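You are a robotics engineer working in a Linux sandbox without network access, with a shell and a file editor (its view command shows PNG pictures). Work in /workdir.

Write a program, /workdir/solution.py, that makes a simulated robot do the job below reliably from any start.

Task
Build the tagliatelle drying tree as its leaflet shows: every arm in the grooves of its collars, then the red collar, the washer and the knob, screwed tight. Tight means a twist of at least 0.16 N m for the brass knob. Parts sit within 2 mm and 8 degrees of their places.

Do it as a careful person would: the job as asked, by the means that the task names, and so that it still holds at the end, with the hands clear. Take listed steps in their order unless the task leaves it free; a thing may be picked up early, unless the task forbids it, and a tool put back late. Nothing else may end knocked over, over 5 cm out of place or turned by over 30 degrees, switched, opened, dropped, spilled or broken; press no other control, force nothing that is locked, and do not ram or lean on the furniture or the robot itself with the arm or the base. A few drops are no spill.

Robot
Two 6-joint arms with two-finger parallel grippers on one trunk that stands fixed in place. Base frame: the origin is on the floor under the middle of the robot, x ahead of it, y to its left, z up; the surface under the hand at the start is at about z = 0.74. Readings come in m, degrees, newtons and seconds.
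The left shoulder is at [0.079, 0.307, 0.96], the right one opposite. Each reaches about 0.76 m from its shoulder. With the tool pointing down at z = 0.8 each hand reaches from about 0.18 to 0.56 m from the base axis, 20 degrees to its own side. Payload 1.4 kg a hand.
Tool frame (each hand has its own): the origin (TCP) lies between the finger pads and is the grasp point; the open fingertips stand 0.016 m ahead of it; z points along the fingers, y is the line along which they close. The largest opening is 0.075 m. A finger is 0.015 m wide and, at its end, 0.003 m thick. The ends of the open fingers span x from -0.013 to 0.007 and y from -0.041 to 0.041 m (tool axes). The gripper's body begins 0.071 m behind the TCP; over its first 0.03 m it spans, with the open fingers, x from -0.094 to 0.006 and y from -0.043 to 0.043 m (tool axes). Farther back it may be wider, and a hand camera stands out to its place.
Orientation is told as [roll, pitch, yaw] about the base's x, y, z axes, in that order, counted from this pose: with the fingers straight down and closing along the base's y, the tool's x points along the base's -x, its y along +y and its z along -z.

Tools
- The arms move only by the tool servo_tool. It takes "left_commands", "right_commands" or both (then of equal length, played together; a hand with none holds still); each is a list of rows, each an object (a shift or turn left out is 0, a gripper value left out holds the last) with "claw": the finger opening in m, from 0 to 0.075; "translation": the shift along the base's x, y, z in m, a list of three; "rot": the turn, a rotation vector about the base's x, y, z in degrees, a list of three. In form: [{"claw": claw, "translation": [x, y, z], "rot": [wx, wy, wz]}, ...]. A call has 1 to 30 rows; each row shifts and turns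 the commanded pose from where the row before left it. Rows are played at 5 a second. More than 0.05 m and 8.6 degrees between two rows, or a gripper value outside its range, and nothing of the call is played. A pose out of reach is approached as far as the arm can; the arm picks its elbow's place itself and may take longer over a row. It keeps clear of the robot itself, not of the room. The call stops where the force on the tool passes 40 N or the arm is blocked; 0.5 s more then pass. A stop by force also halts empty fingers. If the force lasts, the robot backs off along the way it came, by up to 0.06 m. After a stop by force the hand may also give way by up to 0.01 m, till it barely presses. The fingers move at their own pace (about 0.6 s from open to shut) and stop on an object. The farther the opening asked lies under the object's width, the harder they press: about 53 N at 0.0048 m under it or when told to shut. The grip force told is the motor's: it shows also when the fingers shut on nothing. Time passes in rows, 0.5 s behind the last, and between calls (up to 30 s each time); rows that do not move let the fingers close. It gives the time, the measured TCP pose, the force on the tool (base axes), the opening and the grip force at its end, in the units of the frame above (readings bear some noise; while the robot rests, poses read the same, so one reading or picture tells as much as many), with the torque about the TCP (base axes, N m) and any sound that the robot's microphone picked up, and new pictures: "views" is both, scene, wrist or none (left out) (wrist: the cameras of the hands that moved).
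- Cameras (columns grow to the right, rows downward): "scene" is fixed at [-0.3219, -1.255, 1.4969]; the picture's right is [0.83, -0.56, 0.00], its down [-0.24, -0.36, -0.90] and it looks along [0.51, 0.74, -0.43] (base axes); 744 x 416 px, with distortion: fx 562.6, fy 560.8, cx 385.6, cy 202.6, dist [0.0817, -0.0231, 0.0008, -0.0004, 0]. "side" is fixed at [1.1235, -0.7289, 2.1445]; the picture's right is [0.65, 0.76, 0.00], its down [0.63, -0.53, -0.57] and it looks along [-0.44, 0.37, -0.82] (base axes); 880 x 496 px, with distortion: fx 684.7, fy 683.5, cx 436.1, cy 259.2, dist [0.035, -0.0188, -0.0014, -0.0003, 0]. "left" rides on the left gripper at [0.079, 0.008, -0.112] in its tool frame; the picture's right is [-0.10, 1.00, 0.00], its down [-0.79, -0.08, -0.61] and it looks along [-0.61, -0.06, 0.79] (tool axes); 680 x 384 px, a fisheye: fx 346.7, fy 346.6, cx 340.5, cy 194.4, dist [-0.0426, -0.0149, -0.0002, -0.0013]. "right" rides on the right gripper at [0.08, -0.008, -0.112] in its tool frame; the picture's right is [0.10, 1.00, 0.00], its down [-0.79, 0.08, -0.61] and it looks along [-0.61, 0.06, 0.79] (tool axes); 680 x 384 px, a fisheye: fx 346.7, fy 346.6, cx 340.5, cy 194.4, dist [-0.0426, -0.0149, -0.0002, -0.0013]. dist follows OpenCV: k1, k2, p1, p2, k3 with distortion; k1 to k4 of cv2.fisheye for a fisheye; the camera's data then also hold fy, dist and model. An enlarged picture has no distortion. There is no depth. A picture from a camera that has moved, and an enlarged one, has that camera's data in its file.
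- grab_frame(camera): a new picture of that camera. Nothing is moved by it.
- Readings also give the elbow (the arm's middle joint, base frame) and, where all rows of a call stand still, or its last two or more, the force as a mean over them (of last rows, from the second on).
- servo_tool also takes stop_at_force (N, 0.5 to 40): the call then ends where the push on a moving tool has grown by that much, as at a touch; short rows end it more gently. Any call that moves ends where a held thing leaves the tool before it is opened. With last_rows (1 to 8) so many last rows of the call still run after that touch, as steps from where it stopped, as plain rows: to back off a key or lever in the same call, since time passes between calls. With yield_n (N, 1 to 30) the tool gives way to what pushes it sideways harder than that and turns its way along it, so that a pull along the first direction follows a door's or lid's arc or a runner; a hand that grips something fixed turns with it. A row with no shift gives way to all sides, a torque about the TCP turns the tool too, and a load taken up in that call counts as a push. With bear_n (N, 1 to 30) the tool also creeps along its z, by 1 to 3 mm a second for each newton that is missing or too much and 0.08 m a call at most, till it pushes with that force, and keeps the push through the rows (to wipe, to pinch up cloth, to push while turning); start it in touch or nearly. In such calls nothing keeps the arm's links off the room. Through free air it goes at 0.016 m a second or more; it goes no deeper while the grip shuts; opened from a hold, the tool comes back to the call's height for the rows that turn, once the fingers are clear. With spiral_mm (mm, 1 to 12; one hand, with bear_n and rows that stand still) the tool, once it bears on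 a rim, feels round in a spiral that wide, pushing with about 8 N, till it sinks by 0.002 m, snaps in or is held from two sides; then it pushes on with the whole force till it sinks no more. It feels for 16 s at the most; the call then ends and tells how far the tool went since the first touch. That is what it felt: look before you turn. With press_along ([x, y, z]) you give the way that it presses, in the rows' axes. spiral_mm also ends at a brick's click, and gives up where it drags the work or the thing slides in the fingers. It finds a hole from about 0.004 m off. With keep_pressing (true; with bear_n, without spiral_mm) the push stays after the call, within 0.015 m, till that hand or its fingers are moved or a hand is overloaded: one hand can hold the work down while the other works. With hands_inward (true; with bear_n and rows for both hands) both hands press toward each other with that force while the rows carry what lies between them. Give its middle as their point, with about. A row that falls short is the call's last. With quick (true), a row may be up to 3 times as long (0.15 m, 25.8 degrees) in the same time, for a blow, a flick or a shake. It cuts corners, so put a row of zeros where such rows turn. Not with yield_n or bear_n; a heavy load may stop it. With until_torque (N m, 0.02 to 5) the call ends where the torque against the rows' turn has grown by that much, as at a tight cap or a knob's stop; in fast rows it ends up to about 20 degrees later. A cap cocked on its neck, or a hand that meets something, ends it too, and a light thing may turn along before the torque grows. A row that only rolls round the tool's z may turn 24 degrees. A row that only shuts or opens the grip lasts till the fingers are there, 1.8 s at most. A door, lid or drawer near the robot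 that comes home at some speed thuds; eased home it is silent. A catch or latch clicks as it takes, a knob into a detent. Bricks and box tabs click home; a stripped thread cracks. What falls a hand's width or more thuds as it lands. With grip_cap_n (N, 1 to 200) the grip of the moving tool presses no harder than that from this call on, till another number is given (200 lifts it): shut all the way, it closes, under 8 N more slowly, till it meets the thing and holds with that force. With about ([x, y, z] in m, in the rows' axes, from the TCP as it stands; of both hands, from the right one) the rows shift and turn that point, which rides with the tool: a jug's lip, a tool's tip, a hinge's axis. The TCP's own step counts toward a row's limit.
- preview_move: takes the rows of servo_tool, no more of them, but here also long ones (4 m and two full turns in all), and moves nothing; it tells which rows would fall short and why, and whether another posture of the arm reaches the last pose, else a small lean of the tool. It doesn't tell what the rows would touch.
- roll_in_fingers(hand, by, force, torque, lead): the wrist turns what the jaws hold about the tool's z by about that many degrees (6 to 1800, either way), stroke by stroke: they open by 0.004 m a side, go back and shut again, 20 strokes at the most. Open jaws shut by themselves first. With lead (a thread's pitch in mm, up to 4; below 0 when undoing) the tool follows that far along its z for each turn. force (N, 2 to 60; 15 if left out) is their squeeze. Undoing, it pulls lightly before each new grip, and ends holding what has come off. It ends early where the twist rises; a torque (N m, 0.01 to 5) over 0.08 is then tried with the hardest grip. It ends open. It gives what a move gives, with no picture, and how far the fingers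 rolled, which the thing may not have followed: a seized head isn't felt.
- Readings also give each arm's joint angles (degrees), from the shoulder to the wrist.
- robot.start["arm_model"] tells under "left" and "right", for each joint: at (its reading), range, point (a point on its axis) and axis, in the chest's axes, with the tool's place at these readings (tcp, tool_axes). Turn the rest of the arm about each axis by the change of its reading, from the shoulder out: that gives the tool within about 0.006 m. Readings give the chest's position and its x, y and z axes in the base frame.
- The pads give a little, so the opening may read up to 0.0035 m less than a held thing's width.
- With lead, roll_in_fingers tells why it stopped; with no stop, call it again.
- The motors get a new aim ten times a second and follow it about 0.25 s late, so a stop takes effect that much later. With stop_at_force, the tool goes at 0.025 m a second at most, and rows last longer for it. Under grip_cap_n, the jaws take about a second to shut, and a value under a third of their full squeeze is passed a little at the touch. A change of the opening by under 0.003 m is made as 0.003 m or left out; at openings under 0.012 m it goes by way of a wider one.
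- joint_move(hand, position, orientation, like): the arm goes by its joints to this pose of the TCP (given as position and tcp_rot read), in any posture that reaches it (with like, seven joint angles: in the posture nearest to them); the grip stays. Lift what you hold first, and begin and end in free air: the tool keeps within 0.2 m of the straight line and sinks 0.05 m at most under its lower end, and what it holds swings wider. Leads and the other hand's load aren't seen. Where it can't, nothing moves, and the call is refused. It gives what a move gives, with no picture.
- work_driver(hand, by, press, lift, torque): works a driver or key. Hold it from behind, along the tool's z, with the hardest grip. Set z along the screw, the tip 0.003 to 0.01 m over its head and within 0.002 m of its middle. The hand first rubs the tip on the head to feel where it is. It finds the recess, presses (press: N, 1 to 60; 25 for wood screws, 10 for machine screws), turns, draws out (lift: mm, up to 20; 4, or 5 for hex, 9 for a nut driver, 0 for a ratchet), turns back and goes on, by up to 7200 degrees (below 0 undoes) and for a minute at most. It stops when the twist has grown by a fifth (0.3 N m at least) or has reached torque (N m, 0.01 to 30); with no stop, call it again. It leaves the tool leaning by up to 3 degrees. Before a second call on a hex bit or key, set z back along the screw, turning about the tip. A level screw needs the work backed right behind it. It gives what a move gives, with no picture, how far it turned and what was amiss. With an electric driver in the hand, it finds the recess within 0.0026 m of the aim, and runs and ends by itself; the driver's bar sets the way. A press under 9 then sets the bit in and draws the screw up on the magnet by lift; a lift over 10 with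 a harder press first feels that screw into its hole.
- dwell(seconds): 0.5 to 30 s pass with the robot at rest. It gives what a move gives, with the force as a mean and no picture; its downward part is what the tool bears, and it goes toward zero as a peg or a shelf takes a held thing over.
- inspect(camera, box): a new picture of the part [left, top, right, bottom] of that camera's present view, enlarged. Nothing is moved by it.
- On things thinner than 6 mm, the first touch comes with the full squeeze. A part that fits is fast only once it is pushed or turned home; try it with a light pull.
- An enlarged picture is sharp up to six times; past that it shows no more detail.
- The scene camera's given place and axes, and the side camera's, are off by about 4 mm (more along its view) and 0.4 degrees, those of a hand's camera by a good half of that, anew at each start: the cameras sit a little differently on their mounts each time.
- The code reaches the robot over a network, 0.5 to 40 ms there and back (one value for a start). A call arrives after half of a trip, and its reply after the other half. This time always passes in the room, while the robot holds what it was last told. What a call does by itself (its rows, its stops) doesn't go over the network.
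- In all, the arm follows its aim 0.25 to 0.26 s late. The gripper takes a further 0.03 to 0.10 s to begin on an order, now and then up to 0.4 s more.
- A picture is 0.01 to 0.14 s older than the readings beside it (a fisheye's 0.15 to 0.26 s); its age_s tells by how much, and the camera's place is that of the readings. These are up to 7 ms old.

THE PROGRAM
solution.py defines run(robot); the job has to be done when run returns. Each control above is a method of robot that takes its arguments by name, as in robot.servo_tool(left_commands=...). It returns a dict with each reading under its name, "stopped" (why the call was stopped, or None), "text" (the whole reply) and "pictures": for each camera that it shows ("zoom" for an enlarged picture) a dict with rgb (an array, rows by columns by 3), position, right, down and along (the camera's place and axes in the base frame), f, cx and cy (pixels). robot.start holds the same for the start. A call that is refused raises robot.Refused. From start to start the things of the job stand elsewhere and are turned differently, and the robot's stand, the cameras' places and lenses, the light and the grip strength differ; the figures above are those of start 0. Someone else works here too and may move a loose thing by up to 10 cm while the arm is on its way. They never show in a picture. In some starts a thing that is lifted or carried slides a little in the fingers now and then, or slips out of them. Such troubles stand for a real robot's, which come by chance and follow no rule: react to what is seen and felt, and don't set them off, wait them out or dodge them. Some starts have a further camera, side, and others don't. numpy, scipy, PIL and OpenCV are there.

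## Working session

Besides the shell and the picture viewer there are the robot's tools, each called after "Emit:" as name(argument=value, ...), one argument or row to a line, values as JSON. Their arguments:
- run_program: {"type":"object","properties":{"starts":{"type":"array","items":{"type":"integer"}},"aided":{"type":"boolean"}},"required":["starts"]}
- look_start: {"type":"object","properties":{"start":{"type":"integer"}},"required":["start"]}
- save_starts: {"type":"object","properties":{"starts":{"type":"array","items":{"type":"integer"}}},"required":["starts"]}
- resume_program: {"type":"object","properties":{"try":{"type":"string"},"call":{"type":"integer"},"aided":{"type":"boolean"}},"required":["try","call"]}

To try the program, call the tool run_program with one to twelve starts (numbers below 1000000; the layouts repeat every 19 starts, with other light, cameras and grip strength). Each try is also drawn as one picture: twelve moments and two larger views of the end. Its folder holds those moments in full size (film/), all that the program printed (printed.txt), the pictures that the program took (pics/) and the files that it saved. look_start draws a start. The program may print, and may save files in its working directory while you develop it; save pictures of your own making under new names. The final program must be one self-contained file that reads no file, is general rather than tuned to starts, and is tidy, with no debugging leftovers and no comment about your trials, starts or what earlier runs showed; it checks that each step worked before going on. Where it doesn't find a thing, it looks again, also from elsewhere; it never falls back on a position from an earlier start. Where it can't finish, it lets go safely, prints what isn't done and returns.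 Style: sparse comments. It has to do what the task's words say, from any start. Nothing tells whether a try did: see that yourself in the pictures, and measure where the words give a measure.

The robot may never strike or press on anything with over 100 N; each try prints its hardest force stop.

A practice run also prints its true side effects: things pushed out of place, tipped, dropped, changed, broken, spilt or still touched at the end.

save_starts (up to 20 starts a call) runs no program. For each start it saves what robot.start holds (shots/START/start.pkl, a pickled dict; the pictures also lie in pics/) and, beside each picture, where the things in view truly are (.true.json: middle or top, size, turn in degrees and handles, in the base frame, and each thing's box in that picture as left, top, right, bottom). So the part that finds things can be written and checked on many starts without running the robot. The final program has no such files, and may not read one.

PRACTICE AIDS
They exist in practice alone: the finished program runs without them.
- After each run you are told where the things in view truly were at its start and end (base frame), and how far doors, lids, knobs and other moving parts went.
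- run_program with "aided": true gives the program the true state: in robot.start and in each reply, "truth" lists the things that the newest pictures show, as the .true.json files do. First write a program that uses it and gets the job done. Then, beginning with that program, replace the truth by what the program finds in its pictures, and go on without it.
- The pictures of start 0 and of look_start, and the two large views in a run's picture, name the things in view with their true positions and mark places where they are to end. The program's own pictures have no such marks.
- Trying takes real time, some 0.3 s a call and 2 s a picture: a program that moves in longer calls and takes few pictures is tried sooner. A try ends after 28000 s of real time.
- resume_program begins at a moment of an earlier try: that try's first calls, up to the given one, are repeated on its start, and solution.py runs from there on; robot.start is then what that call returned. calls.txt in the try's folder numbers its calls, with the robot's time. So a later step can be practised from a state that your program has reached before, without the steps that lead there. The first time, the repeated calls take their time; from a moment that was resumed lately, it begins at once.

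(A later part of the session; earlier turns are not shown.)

```bash
cd /workdir; ls; ls w src runs; cat src/00_head.py src/10_shape.py src/20_view.py
```

```text
pics
runs
shots
solution.py
src
start0
w
runs:
002_start5
003_start17
004_start17
005_start17
005_start5
005_start8
006_start17
007_start5
007_start6

src:
00_head.py
10_shape.py
20_view.py

w:
a1.py
ba.py
ba2.py
base.py
e1.py
e2.py
e3.py
e4.py
e5.py
geo0.py
geo1.py
geofit.py
kfit.py
kfit2.py
kin.py
lib.py
m1.png
mont.py
sfm.py
tr.py
"""Builds the tagliatelle drying tree.

Each arm is calibrated against the tree's foot with its own camera. Parts are
located by fitting their shapes to picture edges, on the table, in the fingers
and on the rod. Lengths are in metres, angles in radians.
"""
import cv2
import numpy as np
from scipy.spatial.transform import Rotation

MM = 1e-3
DEG = np.pi / 180
UP = np.array([0.0, 0.0, 1.0])
TABLE = 0.74


class Trouble(Exception):
    """The job cannot go on."""


# ---------------------------------------------------------------- poses

def turn(vector):
    return Rotation.from_rotvec(vector).as_matrix()


def turn_of(matrix):
    return Rotation.from_matrix(matrix).as_rotvec()


def pose(place=(0, 0, 0), axes=None):
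    T = np.eye(4)
    T[:3, 3] = place
    if axes is not None:
        T[:3, :3] = axes
    return T


def upright(place, yaw=0.0):
    return pose(place, turn(UP * yaw))


def inverse(T):
    return pose(-T[:3, 3] @ T[:3, :3], T[:3, :3].T)


def apply(T, points):
    return np.asarray(points) @ T[:3, :3].T + T[:3, 3]


def nudged(T, step):
    """T shifted by step[:3] and turned by step[3:] about its own origin."""
    return pose(T[:3, 3] + step[:3], turn(step[3:]) @ T[:3, :3])


def shifted(T, shift):
    return pose(T[:3, 3] + shift, T[:3, :3])


def gap(A, B):
    """The step that takes B to A."""
    return np.r_[A[:3, 3] - B[:3, 3], turn_of(A[:3, :3] @ B[:3, :3].T)]


def tool_axes(heading, lean):
    """Fingers leaning from straight down toward the heading, closing level."""
    return turn(UP * heading) @ turn([0, -lean, 0]) @ np.diag([-1.0, 1.0, -1.0])


def flat(angle):
    return np.array([np.cos(angle), np.sin(angle), 0.0])


def bearing(vector):
    return np.arctan2(vector[1], vector[0])


def wrap(angle, period=np.pi):
    return (angle + period / 2) % period - period / 2


def yaw_of(T):
    return bearing(T[:3, 0])


def tilt_of(T):
    return np.arccos(np.clip(T[2, 2], -1, 1))


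def length(v):
    return np.linalg.norm(v, axis=-1)


def unit(v):
    return v / (length(v)[..., None] + 1e-12)


# ---------------------------------------------------------------- shapes

def circle(radius, start=0.0, end=2 * np.pi, count=48):
    a = np.linspace(start, end, count, endpoint=end - start < 6)
    return radius * np.c_[np.cos(a), np.sin(a)]


class Shape:
    """Convex pieces, and the edges of theirs that can show in a picture."""

    def __init__(self):
        self.pieces = []
        self.edges = np.zeros((0, 4, 3))
        self.sharp = np.zeros(0, bool)

    def loft(self, rings):
        a = np.asarray(rings, float)
        b = np.roll(a, -1, 1)
        side = unit(np.cross(b[:-1] - a[1:], b[1:] - a[:-1]))
        for k, faces in enumerate(side):
            normals = np.vstack([faces, UP, -UP])
            self.pieces.append((normals, (normals @ a[k:k + 2].reshape(-1, 3).T).max(1)))
        faces = np.concatenate([[0 * a[0] - UP], side, [0 * a[0] + UP]])
        self.add_edges(a, b, faces[:-1], faces[1:])
        self.add_edges(a[:-1], a[1:], np.roll(side, 1, 1), side)
        return self

    def add_edges(self, a, b, n1, n2, sharp=None):
        new = np.stack(np.broadcast_arrays(a, b, n1, n2), -2).reshape(-1, 4, 3)
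        crease = (new[:, 2] * new[:, 3]).sum(1) < 0.45
        self.edges = np.vstack([self.edges, new])
        self.sharp = np.r_[self.sharp, crease | bool(sharp)]

    def prism(self, outline, low, high):
        return self.loft([np.c_[outline, np.full(len(outline), z)] for z in (low, high)])

    def turned(self, profile, count=48):
        return self.loft([np.c_[circle(r * MM, count=count), np.full(count, z * MM)] for r, z in profile])

    def hole(self, radius, z, facing):
        ring = np.c_[circle(radius, count=24), np.full(24, z)]
        self.add_edges(ring, np.roll(ring, -1, 0), UP * facing, UP * facing, sharp=True)
        return self

    def shoulders(self, low, high, yaw):
        half = np.arccos(GROOVE_WIDTH / 2 / COLLAR_RADIUS)
        for a in (yaw + np.pi / 2, yaw - np.pi / 2):
            self.prism(circle(COLLAR_RADIUS, a - half, a + half, 15), low, high)
        return self

    def hides(self, points, eye, grow):
        hidden = np.zeros(len(points), bool)
        for normals, offsets in self.pieces:
            along = (eye - points) @ normals.T
            t = (offsets + grow - points @ normals.T) / np.where(along == 0, 1e-12, along)
            enter = np.where(along < 0, t, 0).max(1)
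            leave = np.where(along >= 0, t, 1).min(1)
            hidden |= np.maximum(enter, 0) < np.minimum(leave, 1)
        return hidden

    def outline(self, eye, count):
        """Visible edge points: places, directions, and outward normals (zero on creases)."""
        a, b, n1, n2 = self.edges.transpose(1, 0, 2)
        front1, front2 = ((eye - a) * n1).sum(1) > 0, ((eye - a) * n2).sum(1) > 0
        rim = front1 != front2
        seen = length(np.cross(unit(a - eye), unit(b - eye))) * (rim | front1 & self.sharp)
        total = np.cumsum(seen)
        at = (np.arange(count) + 0.5) / count * total[-1]
        k = np.searchsorted(total, at)
        points = b[k] + (a[k] - b[k]) * ((total[k] - at) / (seen[k] + 1e-12))[:, None]
        keep = ~self.hides(points, eye, -0.1 * MM)
        return points[keep], unit(b - a)[k][keep], ((n1 + n2) * rim[:, None])[k][keep]


# ---------------------------------------------------------------- seeing

class View:
    """An enlarged hand-camera picture with the camera's pose."""

    def __init__(self, rgb, focal, centre, camera):
        self.rgb, self.focal, self.centre, self.camera = rgb, focal, np.asarray(centre), camera
        self.size = np.array(rgb.shape[1::-1])
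        r, g, b = np.log(cv2.GaussianBlur(rgb.astype(np.float32), (0, 0), 0.7) + 12).transpose(2, 0, 1)
        self.tones = np.dstack([(r + g + b) / 3, 2 * (r - g), 1.5 * (g - b)])
        self.blockers = []

    @property
    def eye(self):
        return self.camera[:3, 3]

    def pixels(self, points):
        p = (points - self.eye) @ self.camera[:3, :3]
        return p[..., :2] / np.maximum(p[..., 2:], 1e-3) * self.focal + self.centre

    def inside(self, pixels, margin=3):
        return ((pixels > margin) & (pixels < self.size - margin)).all(-1)

    def sample(self, image, pixels):
        at = pixels.astype(np.float32)
        return cv2.remap(image, at[..., 0], at[..., 1], cv2.INTER_LINEAR, borderMode=cv2.BORDER_REPLICATE)

    def clear(self, points, others=(), grow=0.7 * MM):
        free = self.inside(self.pixels(points))
        for shape, T in [*self.blockers, *others]:
            back = inverse(T)
            free[free] = ~shape.hides(apply(back, points[free]), apply(back, self.eye), grow)
        return free

    def contour(self, shape, T, others=(), count=400):
        """Edge pixels of a shape at T, their normals, and their normal motion per pose step."""
        points, tangents, outward = shape.outline(apply(inverse(T), self.eye), count)
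        points = apply(T, points)
        keep = self.clear(points, others)
        points, tangents, outward = points[keep], tangents[keep] @ T[:3, :3].T, outward[keep] @ T[:3, :3].T
        at = self.pixels(points)
        normal = unit(self.pixels(points + 1e-5 * tangents) - at)[:, ::-1] * [-1, 1]
        slope = np.stack([((self.pixels(points + 1e-6 * e) - at) * normal).sum(1) for e in np.eye(3)], 1) / 1e-6
        sign = np.where((slope * outward).sum(1) < 0, -1, 1)[:, None]
        slope = slope * sign
        return at, normal * sign, np.c_[slope, np.cross(points - T[:3, 3], slope)]

    def edge_strength(self, at, normal, reach):
        steps = np.arange(-reach - 1, reach + 2)[None, :, None] * normal[:, None]
        side = normal[:, None, ::-1] * [-1, 1]
        strip = np.mean([self.sample(self.tones, at[:, None] + steps + k * side) for k in (-3, -1.5, 0, 1.5, 3)], 0)
        return length(strip[:, 2:] - strip[:, :-2]) * self.inside(at[:, None] + steps[:, 1:-1], 1)


class Fit:
    """A pose with its information matrix; support is the share of the contour found in the picture."""

    def __init__(self, T, info=None, support=0.0, count=0):
        self.T, self.info, self.support, self.count = T, info, support, count


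def spread(shift, tilt, yaw, height=None):
    """Pose covariance from deviations in mm and degrees."""
    return np.diag(np.square([shift * MM, shift * MM, (shift if height is None else height) * MM,
                              tilt * DEG, tilt * DEG, yaw * DEG]))


def edge_peaks(strength, keep=4):
    left, mid, right = strength[:, :-2], strength[:, 1:-1], strength[:, 2:]
    peak = np.where((mid > left) & (mid >= right), mid, 0)
    fine = np.clip(0.5 * (right - left) / np.maximum(2 * mid - left - right, 1e-6), -0.5, 0.5)
    k = np.argsort(-peak, 1)[:, :keep]
    peak = np.take_along_axis(peak, k, 1)
    weight = peak ** 2 / (peak ** 2 + 0.07 ** 2) * np.sqrt(peak / (peak[:, :1] + 1e-6))
    return k + np.take_along_axis(fine, k, 1) - (mid.shape[1] - 1) / 2, weight


def search(view, shape, T, cov, others):
    """The pose within the spread cov whose contour lies best on edges."""
    at, normal, J = view.contour(shape, T, others, 250)
    if len(at) < 15:
        return T
    root = np.linalg.cholesky(cov)
    J = J @ root
    wide = np.percentile(length(J), 80)
    reach = int(np.clip(3 * wide, 6, 110))
    strength = view.edge_strength(at, normal, reach)
    strength = (strength ** 2 / (strength ** 2 + 0.15 ** 2)).astype(np.float32)
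    rng = np.random.default_rng(0)
    tries = rng.normal(size=(4000, 6)) * 1.2
    stiff = J.T @ J / len(J)
    for blur in np.geomspace(np.clip(wide / 6, 1.5, 8), 1.2, 5):
        field = cv2.dilate(strength, np.ones((1, 2 * int(blur) + 1), np.uint8))
        field = cv2.GaussianBlur(field, (int(blur) * 4 + 1, 1), blur * 0.7)
        k = np.clip(np.rint(tries @ J.T).astype(int) + reach, 0, 2 * reach)
        score = field[np.arange(len(J)), k].mean(1) - 0.004 * (tries ** 2).sum(1)
        best = tries[np.argsort(-score)[:40]]
        jitter = np.linalg.cholesky(np.linalg.inv(stiff / (0.6 * blur) ** 2 + 6 * np.eye(6)))
        tries = np.vstack([best, np.repeat(best, 30, 0) + rng.normal(size=(1200, 6)) @ jitter.T])
    return nudged(T, root @ best[0])


def fit(view, shape, guess, cov, others=(), start=None):
    """Locates a shape near a guessed pose."""
    T = search(view, shape, guess, cov, others) if start is None else start
    prior = np.linalg.inv(cov)
    for reach, widths in ((10, (4, 3, 2)), (6, (2, 1.5, 1.2)), (5, (1.2, 1, 1))):
        at, normal, J = view.contour(shape, T, others)
        if len(at) < 20:
            return Fit(guess, np.zeros((6, 6)))
        offsets, weights = edge_peaks(view.edge_strength(at, normal, reach))
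        step, away = np.zeros(6), gap(T, guess)
        for width in np.repeat(widths, 2):
            miss = offsets - (J @ step)[:, None]
            like = weights * np.exp(-0.5 * (miss / width) ** 2)
            share = like / (like.sum(1, keepdims=True) + 0.25) * 0.3 / width ** 2
            info = (J * share.sum(1)[:, None]).T @ J
            step += np.linalg.solve(info + prior, J.T @ (share * miss).sum(1) - prior @ (away + step))
        T = nudged(T, step)
    return Fit(T, info, (weights * np.exp(-0.5 * (miss / 1.5) ** 2)).max(1).mean(), len(at))


def fit_any_yaw(view, shape, guess, cov, others=(), period=np.pi):
    """Like fit, for a grooved part whose turn about its axis is unknown."""
    T = fit(view, shape, guess, cov, others).T
    turns = [T @ upright([0, 0, 0], a) for a in np.arange(0, period, 2.5 * DEG)]
    scores = []
    for S in turns:
        at, normal, _ = view.contour(shape, S, others, 500)
        strength = view.edge_strength(at, normal, 3).max(1) if len(at) else np.zeros(1)
        scores.append((strength ** 2 / (strength ** 2 + 0.1 ** 2)).mean())
    scores = np.array(scores)
    peaks = np.flatnonzero((scores >= np.roll(scores, 1)) & (scores >= np.roll(scores, -1)))
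    fits = [fit(view, shape, pose(guess[:3, 3], guess[:3, :3] @ T[:3, :3].T @ turns[k][:3, :3]), cov, others, turns[k])
            for k in peaks[np.argsort(-scores[peaks])[:3]]]
    return max(fits, key=lambda f: f.support)
```

```bash
cd /workdir; cat w/kin.py w/base.py w/lib.py w/geofit.py; cat w/kfit2.py
```

```text
import numpy as np,pickle
from scipy.spatial.transform import Rotation as Rot
R0=np.diag([-1.,1,-1])
def rv(v): return Rot.from_rotvec(v).as_matrix()
def tool(az,pitch,roll=0):
    return rv([0,0,np.radians(az)])@rv([0,-np.radians(pitch),0])@R0@rv([0,0,np.radians(roll)])
class Kin:
    def __init__(s,m,chest):
        k=[0,1,3,4,5,6]
        s.at=np.radians(m['at'])[k]; s.rng=np.radians(m['range'])[k]
        s.pt=np.array(m['point'])[k]+chest; s.ax=np.array(m['axis'])[k]; s.ax/=np.linalg.norm(s.ax,axis=1)[:,None]
        s.p=np.array(m['tcp'])+chest; s.R=Rot.from_matrix(np.array(m['tool_axes']).T).as_matrix()
    def fk(s,q,jac=False):
        R=np.eye(3);t=np.zeros(3);A=[];P=[]
        for i in range(6):
            A.append(R@s.ax[i]);P.append(R@s.pt[i]+t)
            Ri=rv(s.ax[i]*(q[i]-s.at[i]))
            t=t+R@(s.pt[i]-Ri@s.pt[i]);R=R@Ri
        p=R@s.p+t
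        if jac:
            A=np.array(A);P=np.array(P)
            return p,R@s.R,np.vstack([np.cross(A,p-P).T,A.T]),P
        return p,R@s.R
    def ik(s,p,R,q=None):
        if q is None:
            d=p-s.pt[0]; az=np.arctan2(d[1],d[0])*s.ax[0][2]
            q=np.array([az,.6,1.6,0.3,1.57,0])
        q=q.copy()
        for it in range(60):
            pp,RR,J,P=s.fk(q,True)
            e=np.r_[p-pp,.2*Rot.from_matrix(R@RR.T).as_rotvec()];J[3:]*=.2
            if np.linalg.norm(e)<1e-5: break
            dq=np.linalg.solve(J.T@J+1e-5*np.eye(6),J.T@e)
            dq*=min(1,.3/np.abs(dq).max())
            q=np.clip(q+dq,s.rng[:,0],s.rng[:,1])
        return q,np.linalg.norm(e)
if __name__=='__main__':
    d=pickle.load(open('shots/0/start.pkl','rb'))
    K={h:Kin(d['arm_model'][h],np.array(d['chest position'])) for h in('left','right')}
    for s in (1,5,17):
        e=pickle.load(open(f'shots/{s}/start.pkl','rb'))
        for h in K:
            q=np.radians(e[h+'_joint angles'])[[0,1,3,4,5,6]]
            print(h,K[h].fk(q)[0]-e[h+'_position'])
    k=K['right']
    for z in (0.755,0.87,1.03):
      print('z',z)
      for r in (0.3,0.35,0.4,0.45,0.5,0.55,0.6,0.65,0.69):
        out=[]
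        for pitch in (0,15,30,40,50,60,75):
            q=None;mx=None
            for az in range(0,125,5):
                q,e=k.ik(np.array([.06+r,-.3,z]),tool(az,pitch),q)
                if e>1e-3: break
                mx=az
            out.append(f'{pitch}:{mx}')
        print(r,out)
import numpy as np, cv2, time, pickle, os
from scipy.spatial.transform import Rotation as Rot
np.set_printoptions(precision=4,suppress=True,linewidth=200)
R0=np.diag([-1.,1,-1])
def rv(v): return Rot.from_rotvec(v).as_matrix()
def logr(R): return Rot.from_matrix(R).as_rotvec()
def tool(az,pitch,roll=0):
    return rv([0,0,np.radians(az)])@rv([0,-np.radians(pitch),0])@R0@rv([0,0,np.radians(roll)])
class Dev:
    def __init__(s,robot):
        s.robot=robot; s.r=robot.start; s.log=[('start',{},robot.start)]; s.n=0
        s.cmd={h:s.pose(h) for h in('left','right')}
    def pose(s,h):
        return np.array(s.r[h+'_position']),Rot.from_euler('xyz',s.r[h+'_tcp_rot'],degrees=True).as_matrix()@R0
    def call(s,name,**k):
        r=getattr(s.robot,name)(**k); s.n+=1
        if 'left_position' in r: s.r=r
        s.log.append((name,k,r)); return r
    def rows(s,h,p,R,step=.02,astep=6,claw=None):
        p0,Rc=s.cmd[h]; d=np.array(p)-p0; w=np.degrees(logr(R@Rc.T))
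        n=int(max(1,np.ceil(np.linalg.norm(d)/step),np.ceil(np.linalg.norm(w)/astep)))
        row={'translation':(d/n).tolist(),'rot':(w/n).tolist()}
        if claw is not None: row['claw']=claw
        return [dict(row) for _ in range(n)]
    def go(s,h,p,R=None,step=.02,astep=6,claw=None,hold=0,quiet=False,**k):
        R=s.cmd[h][1] if R is None else R
        rows=s.rows(h,p,R,step,astep,claw)+[{'translation':[0,0,0]}]*hold
        while rows:
            r=s.call('servo_tool',**{h+'_commands':rows[:30]},**k); rows=rows[30:]
            if r['stopped']: break
        s.cmd[h]=(np.array(p,float),R)
        pp,RR=s.pose(h)
        if not quiet: print(s.n,h,'t',r['time_s'],'cmd',np.array(p),'err mm',np.round((pp-p)*1e3,1),'deg',np.round(np.degrees(logr(RR@R.T)),1),'F',r[h+'_force'],'M',r[h+'_moment'],'o',r[h+'_opening'],r['stopped'] or '')
        return r
    def claw(s,h,w,**k):
        r=s.call('servo_tool',**{h+'_commands':[{'claw':w}]},**k)
        print(s.n,h,'claw',w,'->',r[h+'_opening'],r[h+'_grasp_force'],r['stopped'] or '');return r
    def save(s):
        pickle.dump(s.log,open('log.pkl','wb'))
import sys,glob,pickle,time; sys.path.insert(0,'/workdir/w')
from mont import mont
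def use(*names):
    g=sys._getframe(1).f_globals
    for f in sorted(glob.glob('/workdir/src/*.py')):
        if not names or f.split('/')[-1][:2] in names: exec(compile(open(f).read(),f,'exec'),g)
import numpy as np, cv2
np.set_printoptions(precision=4,suppress=True,linewidth=200)
def draw(view,items,crop=None,size=500,img=None,others=()):
    im=(view.rgb[:,:,::-1] if img is None else img).copy(); pts=[]
    for shape,T in items:
        pts.append(view.contour(shape,T,others,600)[0])
    allp=np.vstack(pts); o=np.zeros(2); s=size/im.shape[0]
    if crop and len(allp):
        c=(allp.max(0)+allp.min(0))/2;h=(allp.max(0)-allp.min(0)).max()/2*1.15+5;o=c-h;s=size/2/h
    im=cv2.warpAffine(im,np.array([[s,0,-o[0]*s],[0,s,-o[1]*s]]),(size,size),flags=cv2.INTER_CUBIC)
    for p,col in zip(pts,[(255,255,0),(0,255,255),(255,0,255),(0,255,0)]*9):
        for x in (p-o)*s: cv2.circle(im,(int(x[0]*16),int(x[1]*16)),10,col,-1,cv2.LINE_AA,4)
    return im
from lib import *
use('00','10','20')
def geofit(make,p,sig,obs,nobj,Ts,view_cov=None,iters=6,objcov=None,others=None):
    """obs: list of (view,obj index). shared object pose + per-view pose slack + shape params"""
    p=np.array(p,float);p0=p.copy();Ts=list(Ts);T0=list(Ts);dv=np.zeros((len(obs),6));m=len(p)
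    view_cov=spread(.15,.03,.03) if view_cov is None else view_cov
    objcov=spread(3,.2,5,.3) if objcov is None else objcov
    for it in range(iters):
        S=make(p);dS=[(make(p+.05*e).edges-S.edges)/.05 for e in np.eye(m)]
        n=m+6*nobj+6*len(obs);H=np.zeros((n,n));g=np.zeros(n);sup=[]
        for j,(v,o) in enumerate(obs):
            T=nudged(Ts[o],dv[j]);eye=apply(inverse(T),v.eye)
            a,b,n1,n2=S.edges.transpose(1,0,2);f1,f2=((eye-a)*n1).sum(1)>0,((eye-a)*n2).sum(1)>0
            seen=length(np.cross(unit(a-eye),unit(b-eye)))*((f1!=f2)|f1&S.sharp);tot=np.cumsum(seen);at=(np.arange(700)+.5)/700*tot[-1];k=np.searchsorted(tot,at);fr=((tot[k]-at)/(seen[k]+1e-12))[:,None]
            P=b[k]+(a[k]-b[k])*fr;keep=~S.hides(P,eye,-.1*MM)&v.clear(apply(T,P),others[j] if others else ());P,k,fr=P[keep],k[keep],fr[keep]
            if len(P)<30: continue
            W=apply(T,P);px=v.pixels(W);nr=unit(v.pixels(apply(T,P+1e-5*unit(b-a)[k]))-px)[:,::-1]*[-1,1]
            sl=np.stack([((v.pixels(W+1e-6*e)-px)*nr).sum(1) for e in np.eye(3)],1)/1e-6
            J6=np.c_[sl,np.cross(W-T[:3,3],sl)];Jp=np.stack([((d[k,1]*(1-fr)+d[k,0]*fr)@T[:3,:3].T*sl).sum(1) for d in dS],1)
            width=max(1,np.median(length(sl))*.0008*.6**it)
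            off,w=edge_peaks(v.edge_strength(px,nr,int(3*width)+2));like=w*np.exp(-.5*(off/width)**2);sh=like/(like.sum(1,keepdims=True)+.25)*.3/width**2
            J=np.c_[Jp,J6,J6];ix=np.r_[:m,m+6*o+np.arange(6),m+6*nobj+6*j+np.arange(6)]
            H[np.ix_(ix,ix)]+=(J*sh.sum(1)[:,None]).T@J;g[ix]+=J.T@(sh*off).sum(1);sup.append(like.max(1).mean())
        pw=np.r_[1/np.array(sig)**2*np.ones(m),np.tile(1/np.diag(objcov),nobj),np.tile(1/np.diag(view_cov),len(obs))]
        d=np.linalg.solve(H+np.diag(pw),g-pw*np.r_[p-p0,np.ravel([gap(a,b) for a,b in zip(Ts,T0)]),dv.ravel()])*1.2
        p+=d[:m];Ts=[nudged(T,d[m+6*o:m+6*o+6]) for o,T in enumerate(Ts)];dv+=d[m+6*nobj:].reshape(-1,6)
    print('params',p.round(2),'+-',np.sqrt(np.diag(np.linalg.inv(H+np.diag(pw))))[:m].round(2),'support',np.mean(sup).round(2))
    for T in Ts: print('   ',T[:3,3].round(4),round(yaw_of(T)/DEG,1),round(tilt_of(T)/DEG,2))
    return p,Ts,dv
def collar(p,red=False):
    h,d,gw,tw,hr,R=p
    s=Shape().turned([(R,d),(R,h-(0 if red else d))]);half=np.arccos(gw/2/R)
    for (lo,hi,yaw) in [(0,d,0)]+([] if red else [(h-d,h,tw*DEG)]):
        for a in (yaw+np.pi/2,yaw-np.pi/2): s.prism(circle(R*MM,a-half,a+half,15),lo*MM,hi*MM)
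    return s.hole(hr*MM,(h-(0 if red else d))*MM,1)
def foot(p):
    s=Shape().turned([(85-p[14],0),(85,p[14]),(85,p[0]-p[1]),(85-.3*p[1],p[0]-.3*p[1]),(85-p[1],p[0])],96)
    s.turned([(p[2],p[0]),(p[2],p[3]),(p[4],p[5]),(p[6],p[7]),(p[8],p[9]),(p[12],p[10]),(p[12],p[11])])
    half=np.arccos(12.5/21)
    for a in (np.pi/2,-np.pi/2): s.prism(circle(p[12]*MM,a-half,a+half,15),p[11]*MM,(p[11]+p[15])*MM)
    s.turned([(p[13],p[11]),(p[13],256)],24)
    return s
def arm(p):
    L,W,H,r,hr=p
    o=np.vstack([circle(r*MM,a,a+np.pi/2,5)+np.array([sx*(L/2-r),sy*(W/2-r)])*MM for a,sx,sy in((0,1,1),(np.pi/2,-1,1),(np.pi,-1,-1),(-np.pi/2,1,-1))])
    return Shape().prism(o,0,H*MM).hole(hr*MM,H*MM,1)
def knob(p):
    rh,hh,R,H,f1,f2=p
    return Shape().turned([(rh,0),(rh,hh)]).turned([(R-f1,hh),(R-.3*f1,hh+.3*f1),(R,hh+f1),(R,H-f2),(R-.3*f2,H-.3*f2),(R-f2,H)])
if __name__=='__main__':
    from sfm import load
    np.set_printoptions(precision=4)
    run='runs/005_start17'
    st,K,V=load(run);C,R=pickle.load(open(run+'/poses2.pkl','rb'))
    C=(C-[.42,0,.74])*1.0098+[.426,0,.74]
    views=[View(v['img'],v['f'],v['c'],pose(c,r)) for v,c,r in zip(V,C,R)]
    def sees(v,P,far=.5): return v.inside(v.pixels(np.array(P)),20).all() and v.pixels(np.array(P))[0,1]<500 and length(v.eye-P[0])<far
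    p,Ts,dv=geofit(foot,[22,3,28,28,18,35,14,75,16,100,107,120.,21,4,.5,3],2,[(v,0) for v in views if sees(v,[[.48,.004,.76]])],1,[upright([.48,.005,.74],76*DEG)],iters=10)
    print((dv[:,:3]*1e3).round(1).T)
    tr=st['truth']
    for name,make,p0,dz,dy in(('drying arm',arm,[260,24,8,7,4.5],0,0),('grooved',collar,[22,3,25,30,4.5,21],0,-15),('red',lambda p:collar(p,True),[15,3,25,30,4.5,21],0,-15),('brass',knob,[10,9,17,23,1,1.5],0,0)):
        things=[t for t in tr if t['name'].startswith(name) and 'tray' not in t['name']];S=make(np.array(p0,float));Ts=[];obs=[]
        for o,t in enumerate(things):
            T=upright(t['centre'][:2]+[t['foot_top_z'][0]],(t['yaw']+dy)*DEG);vs=[v for v in views if sees(v,[t['centre']],.28)]
            Ts.append(pose(np.median([fit(v,S,T,spread(1.5,.1,1,.3)).T[:3,3] for v in vs],0),T[:3,:3]));obs+=[(v,o) for v in vs]
        print(name,[(t['centre'],t['yaw']) for t in things]);geofit(make,p0,1,obs,len(things),Ts,objcov=spread(3,.2,5,1))
from lib import *
use('00','10','20')
from geofit import arm,collar
from sfm import load,Rot,rv,logr,least_squares
exec(open('w/kfit.py').read().split('for run')[0].split('from sfm import *')[1])
np.set_printoptions(precision=2,suppress=True,linewidth=200)
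for run in sys.argv[1:]:
  st,K,V=load(run);C,R=pickle.load(open(run+'/poses2.pkl','rb'))
  for rep in range(3):
    views=[View(v['img'],v['f'],v['c'],pose(c,r)) for v,c,r in zip(V,C,R)];A=[];B=[]
    for t in st['truth']:
        if t['name'] in('drying arm','grooved collar','red top collar'):
            S=arm([260,24,8,6.2,4.6]) if 'arm' in t['name'] else collar([22 if 'gro' in t['name'] else 15,2.5,25.2,30,4.5,21],'red' in t['name'])
            T=upright(t['centre'][:2]+[t['foot_top_z'][0]],(t['yaw']-15*('coll' in t['name']))*DEG)
            f=[fit(v,S,T,spread([7,2,1][rep],.1,1,1)) for v in views if v.inside(v.pixels(T[:3,3]),60) and length(v.eye-T[:3,3])<.33]
            f=[x.T[:3,3] for x in f if x.support>.6]
            if f: A.append(np.median(f,0));B.append(T[:3,3])
    A=np.array(A);B=np.array(B);a=A[:,0]+1j*A[:,1];b=B[:,0]+1j*B[:,1];s=np.polyfit(a,b,1)
    W=turn(UP*np.angle(s[0]));C=(C-[0,0,.74])@W.T*abs(s[0])+[s[1].real,s[1].imag,.74];R=W@R
  print('fit res',np.abs(np.polyval(s,a)-b).round(4)*1e3,(A-B)[:,2]*1e3)
  pickle.dump((C,R),open(run+'/poses3.pkl','wb'))
  for h in('right','left'):
    k=K[h];idx=[i for i,v in enumerate(V) if v['h']==h]
    Q=np.array([k.ik(V[i]['tp'],V[i]['tR'],V[i]['q'])[0] for i in idx]);DQ=np.array([V[i]['dq'] for i in idx])
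    G=np.array([grav(k,q) for q in Q])
    Rm=Rot.from_matrix([V[i]['tR'].T@V[i]['R'] for i in idx]).mean().as_matrix();Cm=np.mean([V[i]['tR'].T@(V[i]['C']-V[i]['tp']) for i in idx],0)
    def res(x,mask,full=False):
        y=np.zeros(37);y[mask]=x
        out=[];raw=[]
        for n,i in enumerate(idx):
            q=Q[n]+y[13:19]+y[19:25]*G[n]+y[25:31]*np.sign(DQ[n])
            p,Rt=k.fk(q)
            c=p+Rt@(Cm+y[7:10]);Rc=Rt@rv(y[10:13])@Rm
            W=rv(y[:3]);c=W@(c-k.pt[0])*(1+y[6])+k.pt[0]+y[3:6];Rc=W@Rc
            e=np.r_[C[i]-c,logr(R[i]@Rc.T)]
            out.append(np.r_[e[:3]*1e3,np.degrees(e[3:])*4]);raw.append(np.r_[(W@(p-k.pt[0])+k.pt[0]+y[3:6]-V[i]['tp'])*1e3,np.degrees(logr(R[i]@V[i]['R'].T))])
        if full: return np.array(out),y,np.array(raw)
        return np.r_[np.ravel(out),y[7:10]/.003*.3,y[10:13]/.005*.3,y[13:]/.05*.3,y[:3]/.005*.3,y[3:6]/.01*.3]
    for name,mask in(('nobase',list(range(7,31))),('base t',[3,4,5]+list(range(7,31))),('all',list(range(31)))):
        s=least_squares(res,np.zeros(len(mask)),args=(mask,),loss='soft_l1',x_scale=.01)
        o,y,raw=res(s.x,mask,True)
        print(run,h,name,'rms mm',np.sqrt((o[:,:3]**2).mean(0)),'deg',o[:,3:].std(0)/4,'raw',raw.mean(0))
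        print('    base',np.degrees(y[:3]),y[3:6]*1e3,round(y[6],4),'cam',y[7:10]*1e3,np.degrees(y[10:13]))
        print('    offs',np.degrees(y[13:19]),'grav',np.degrees(y[19:25]),'back',np.degrees(y[25:31]))
```

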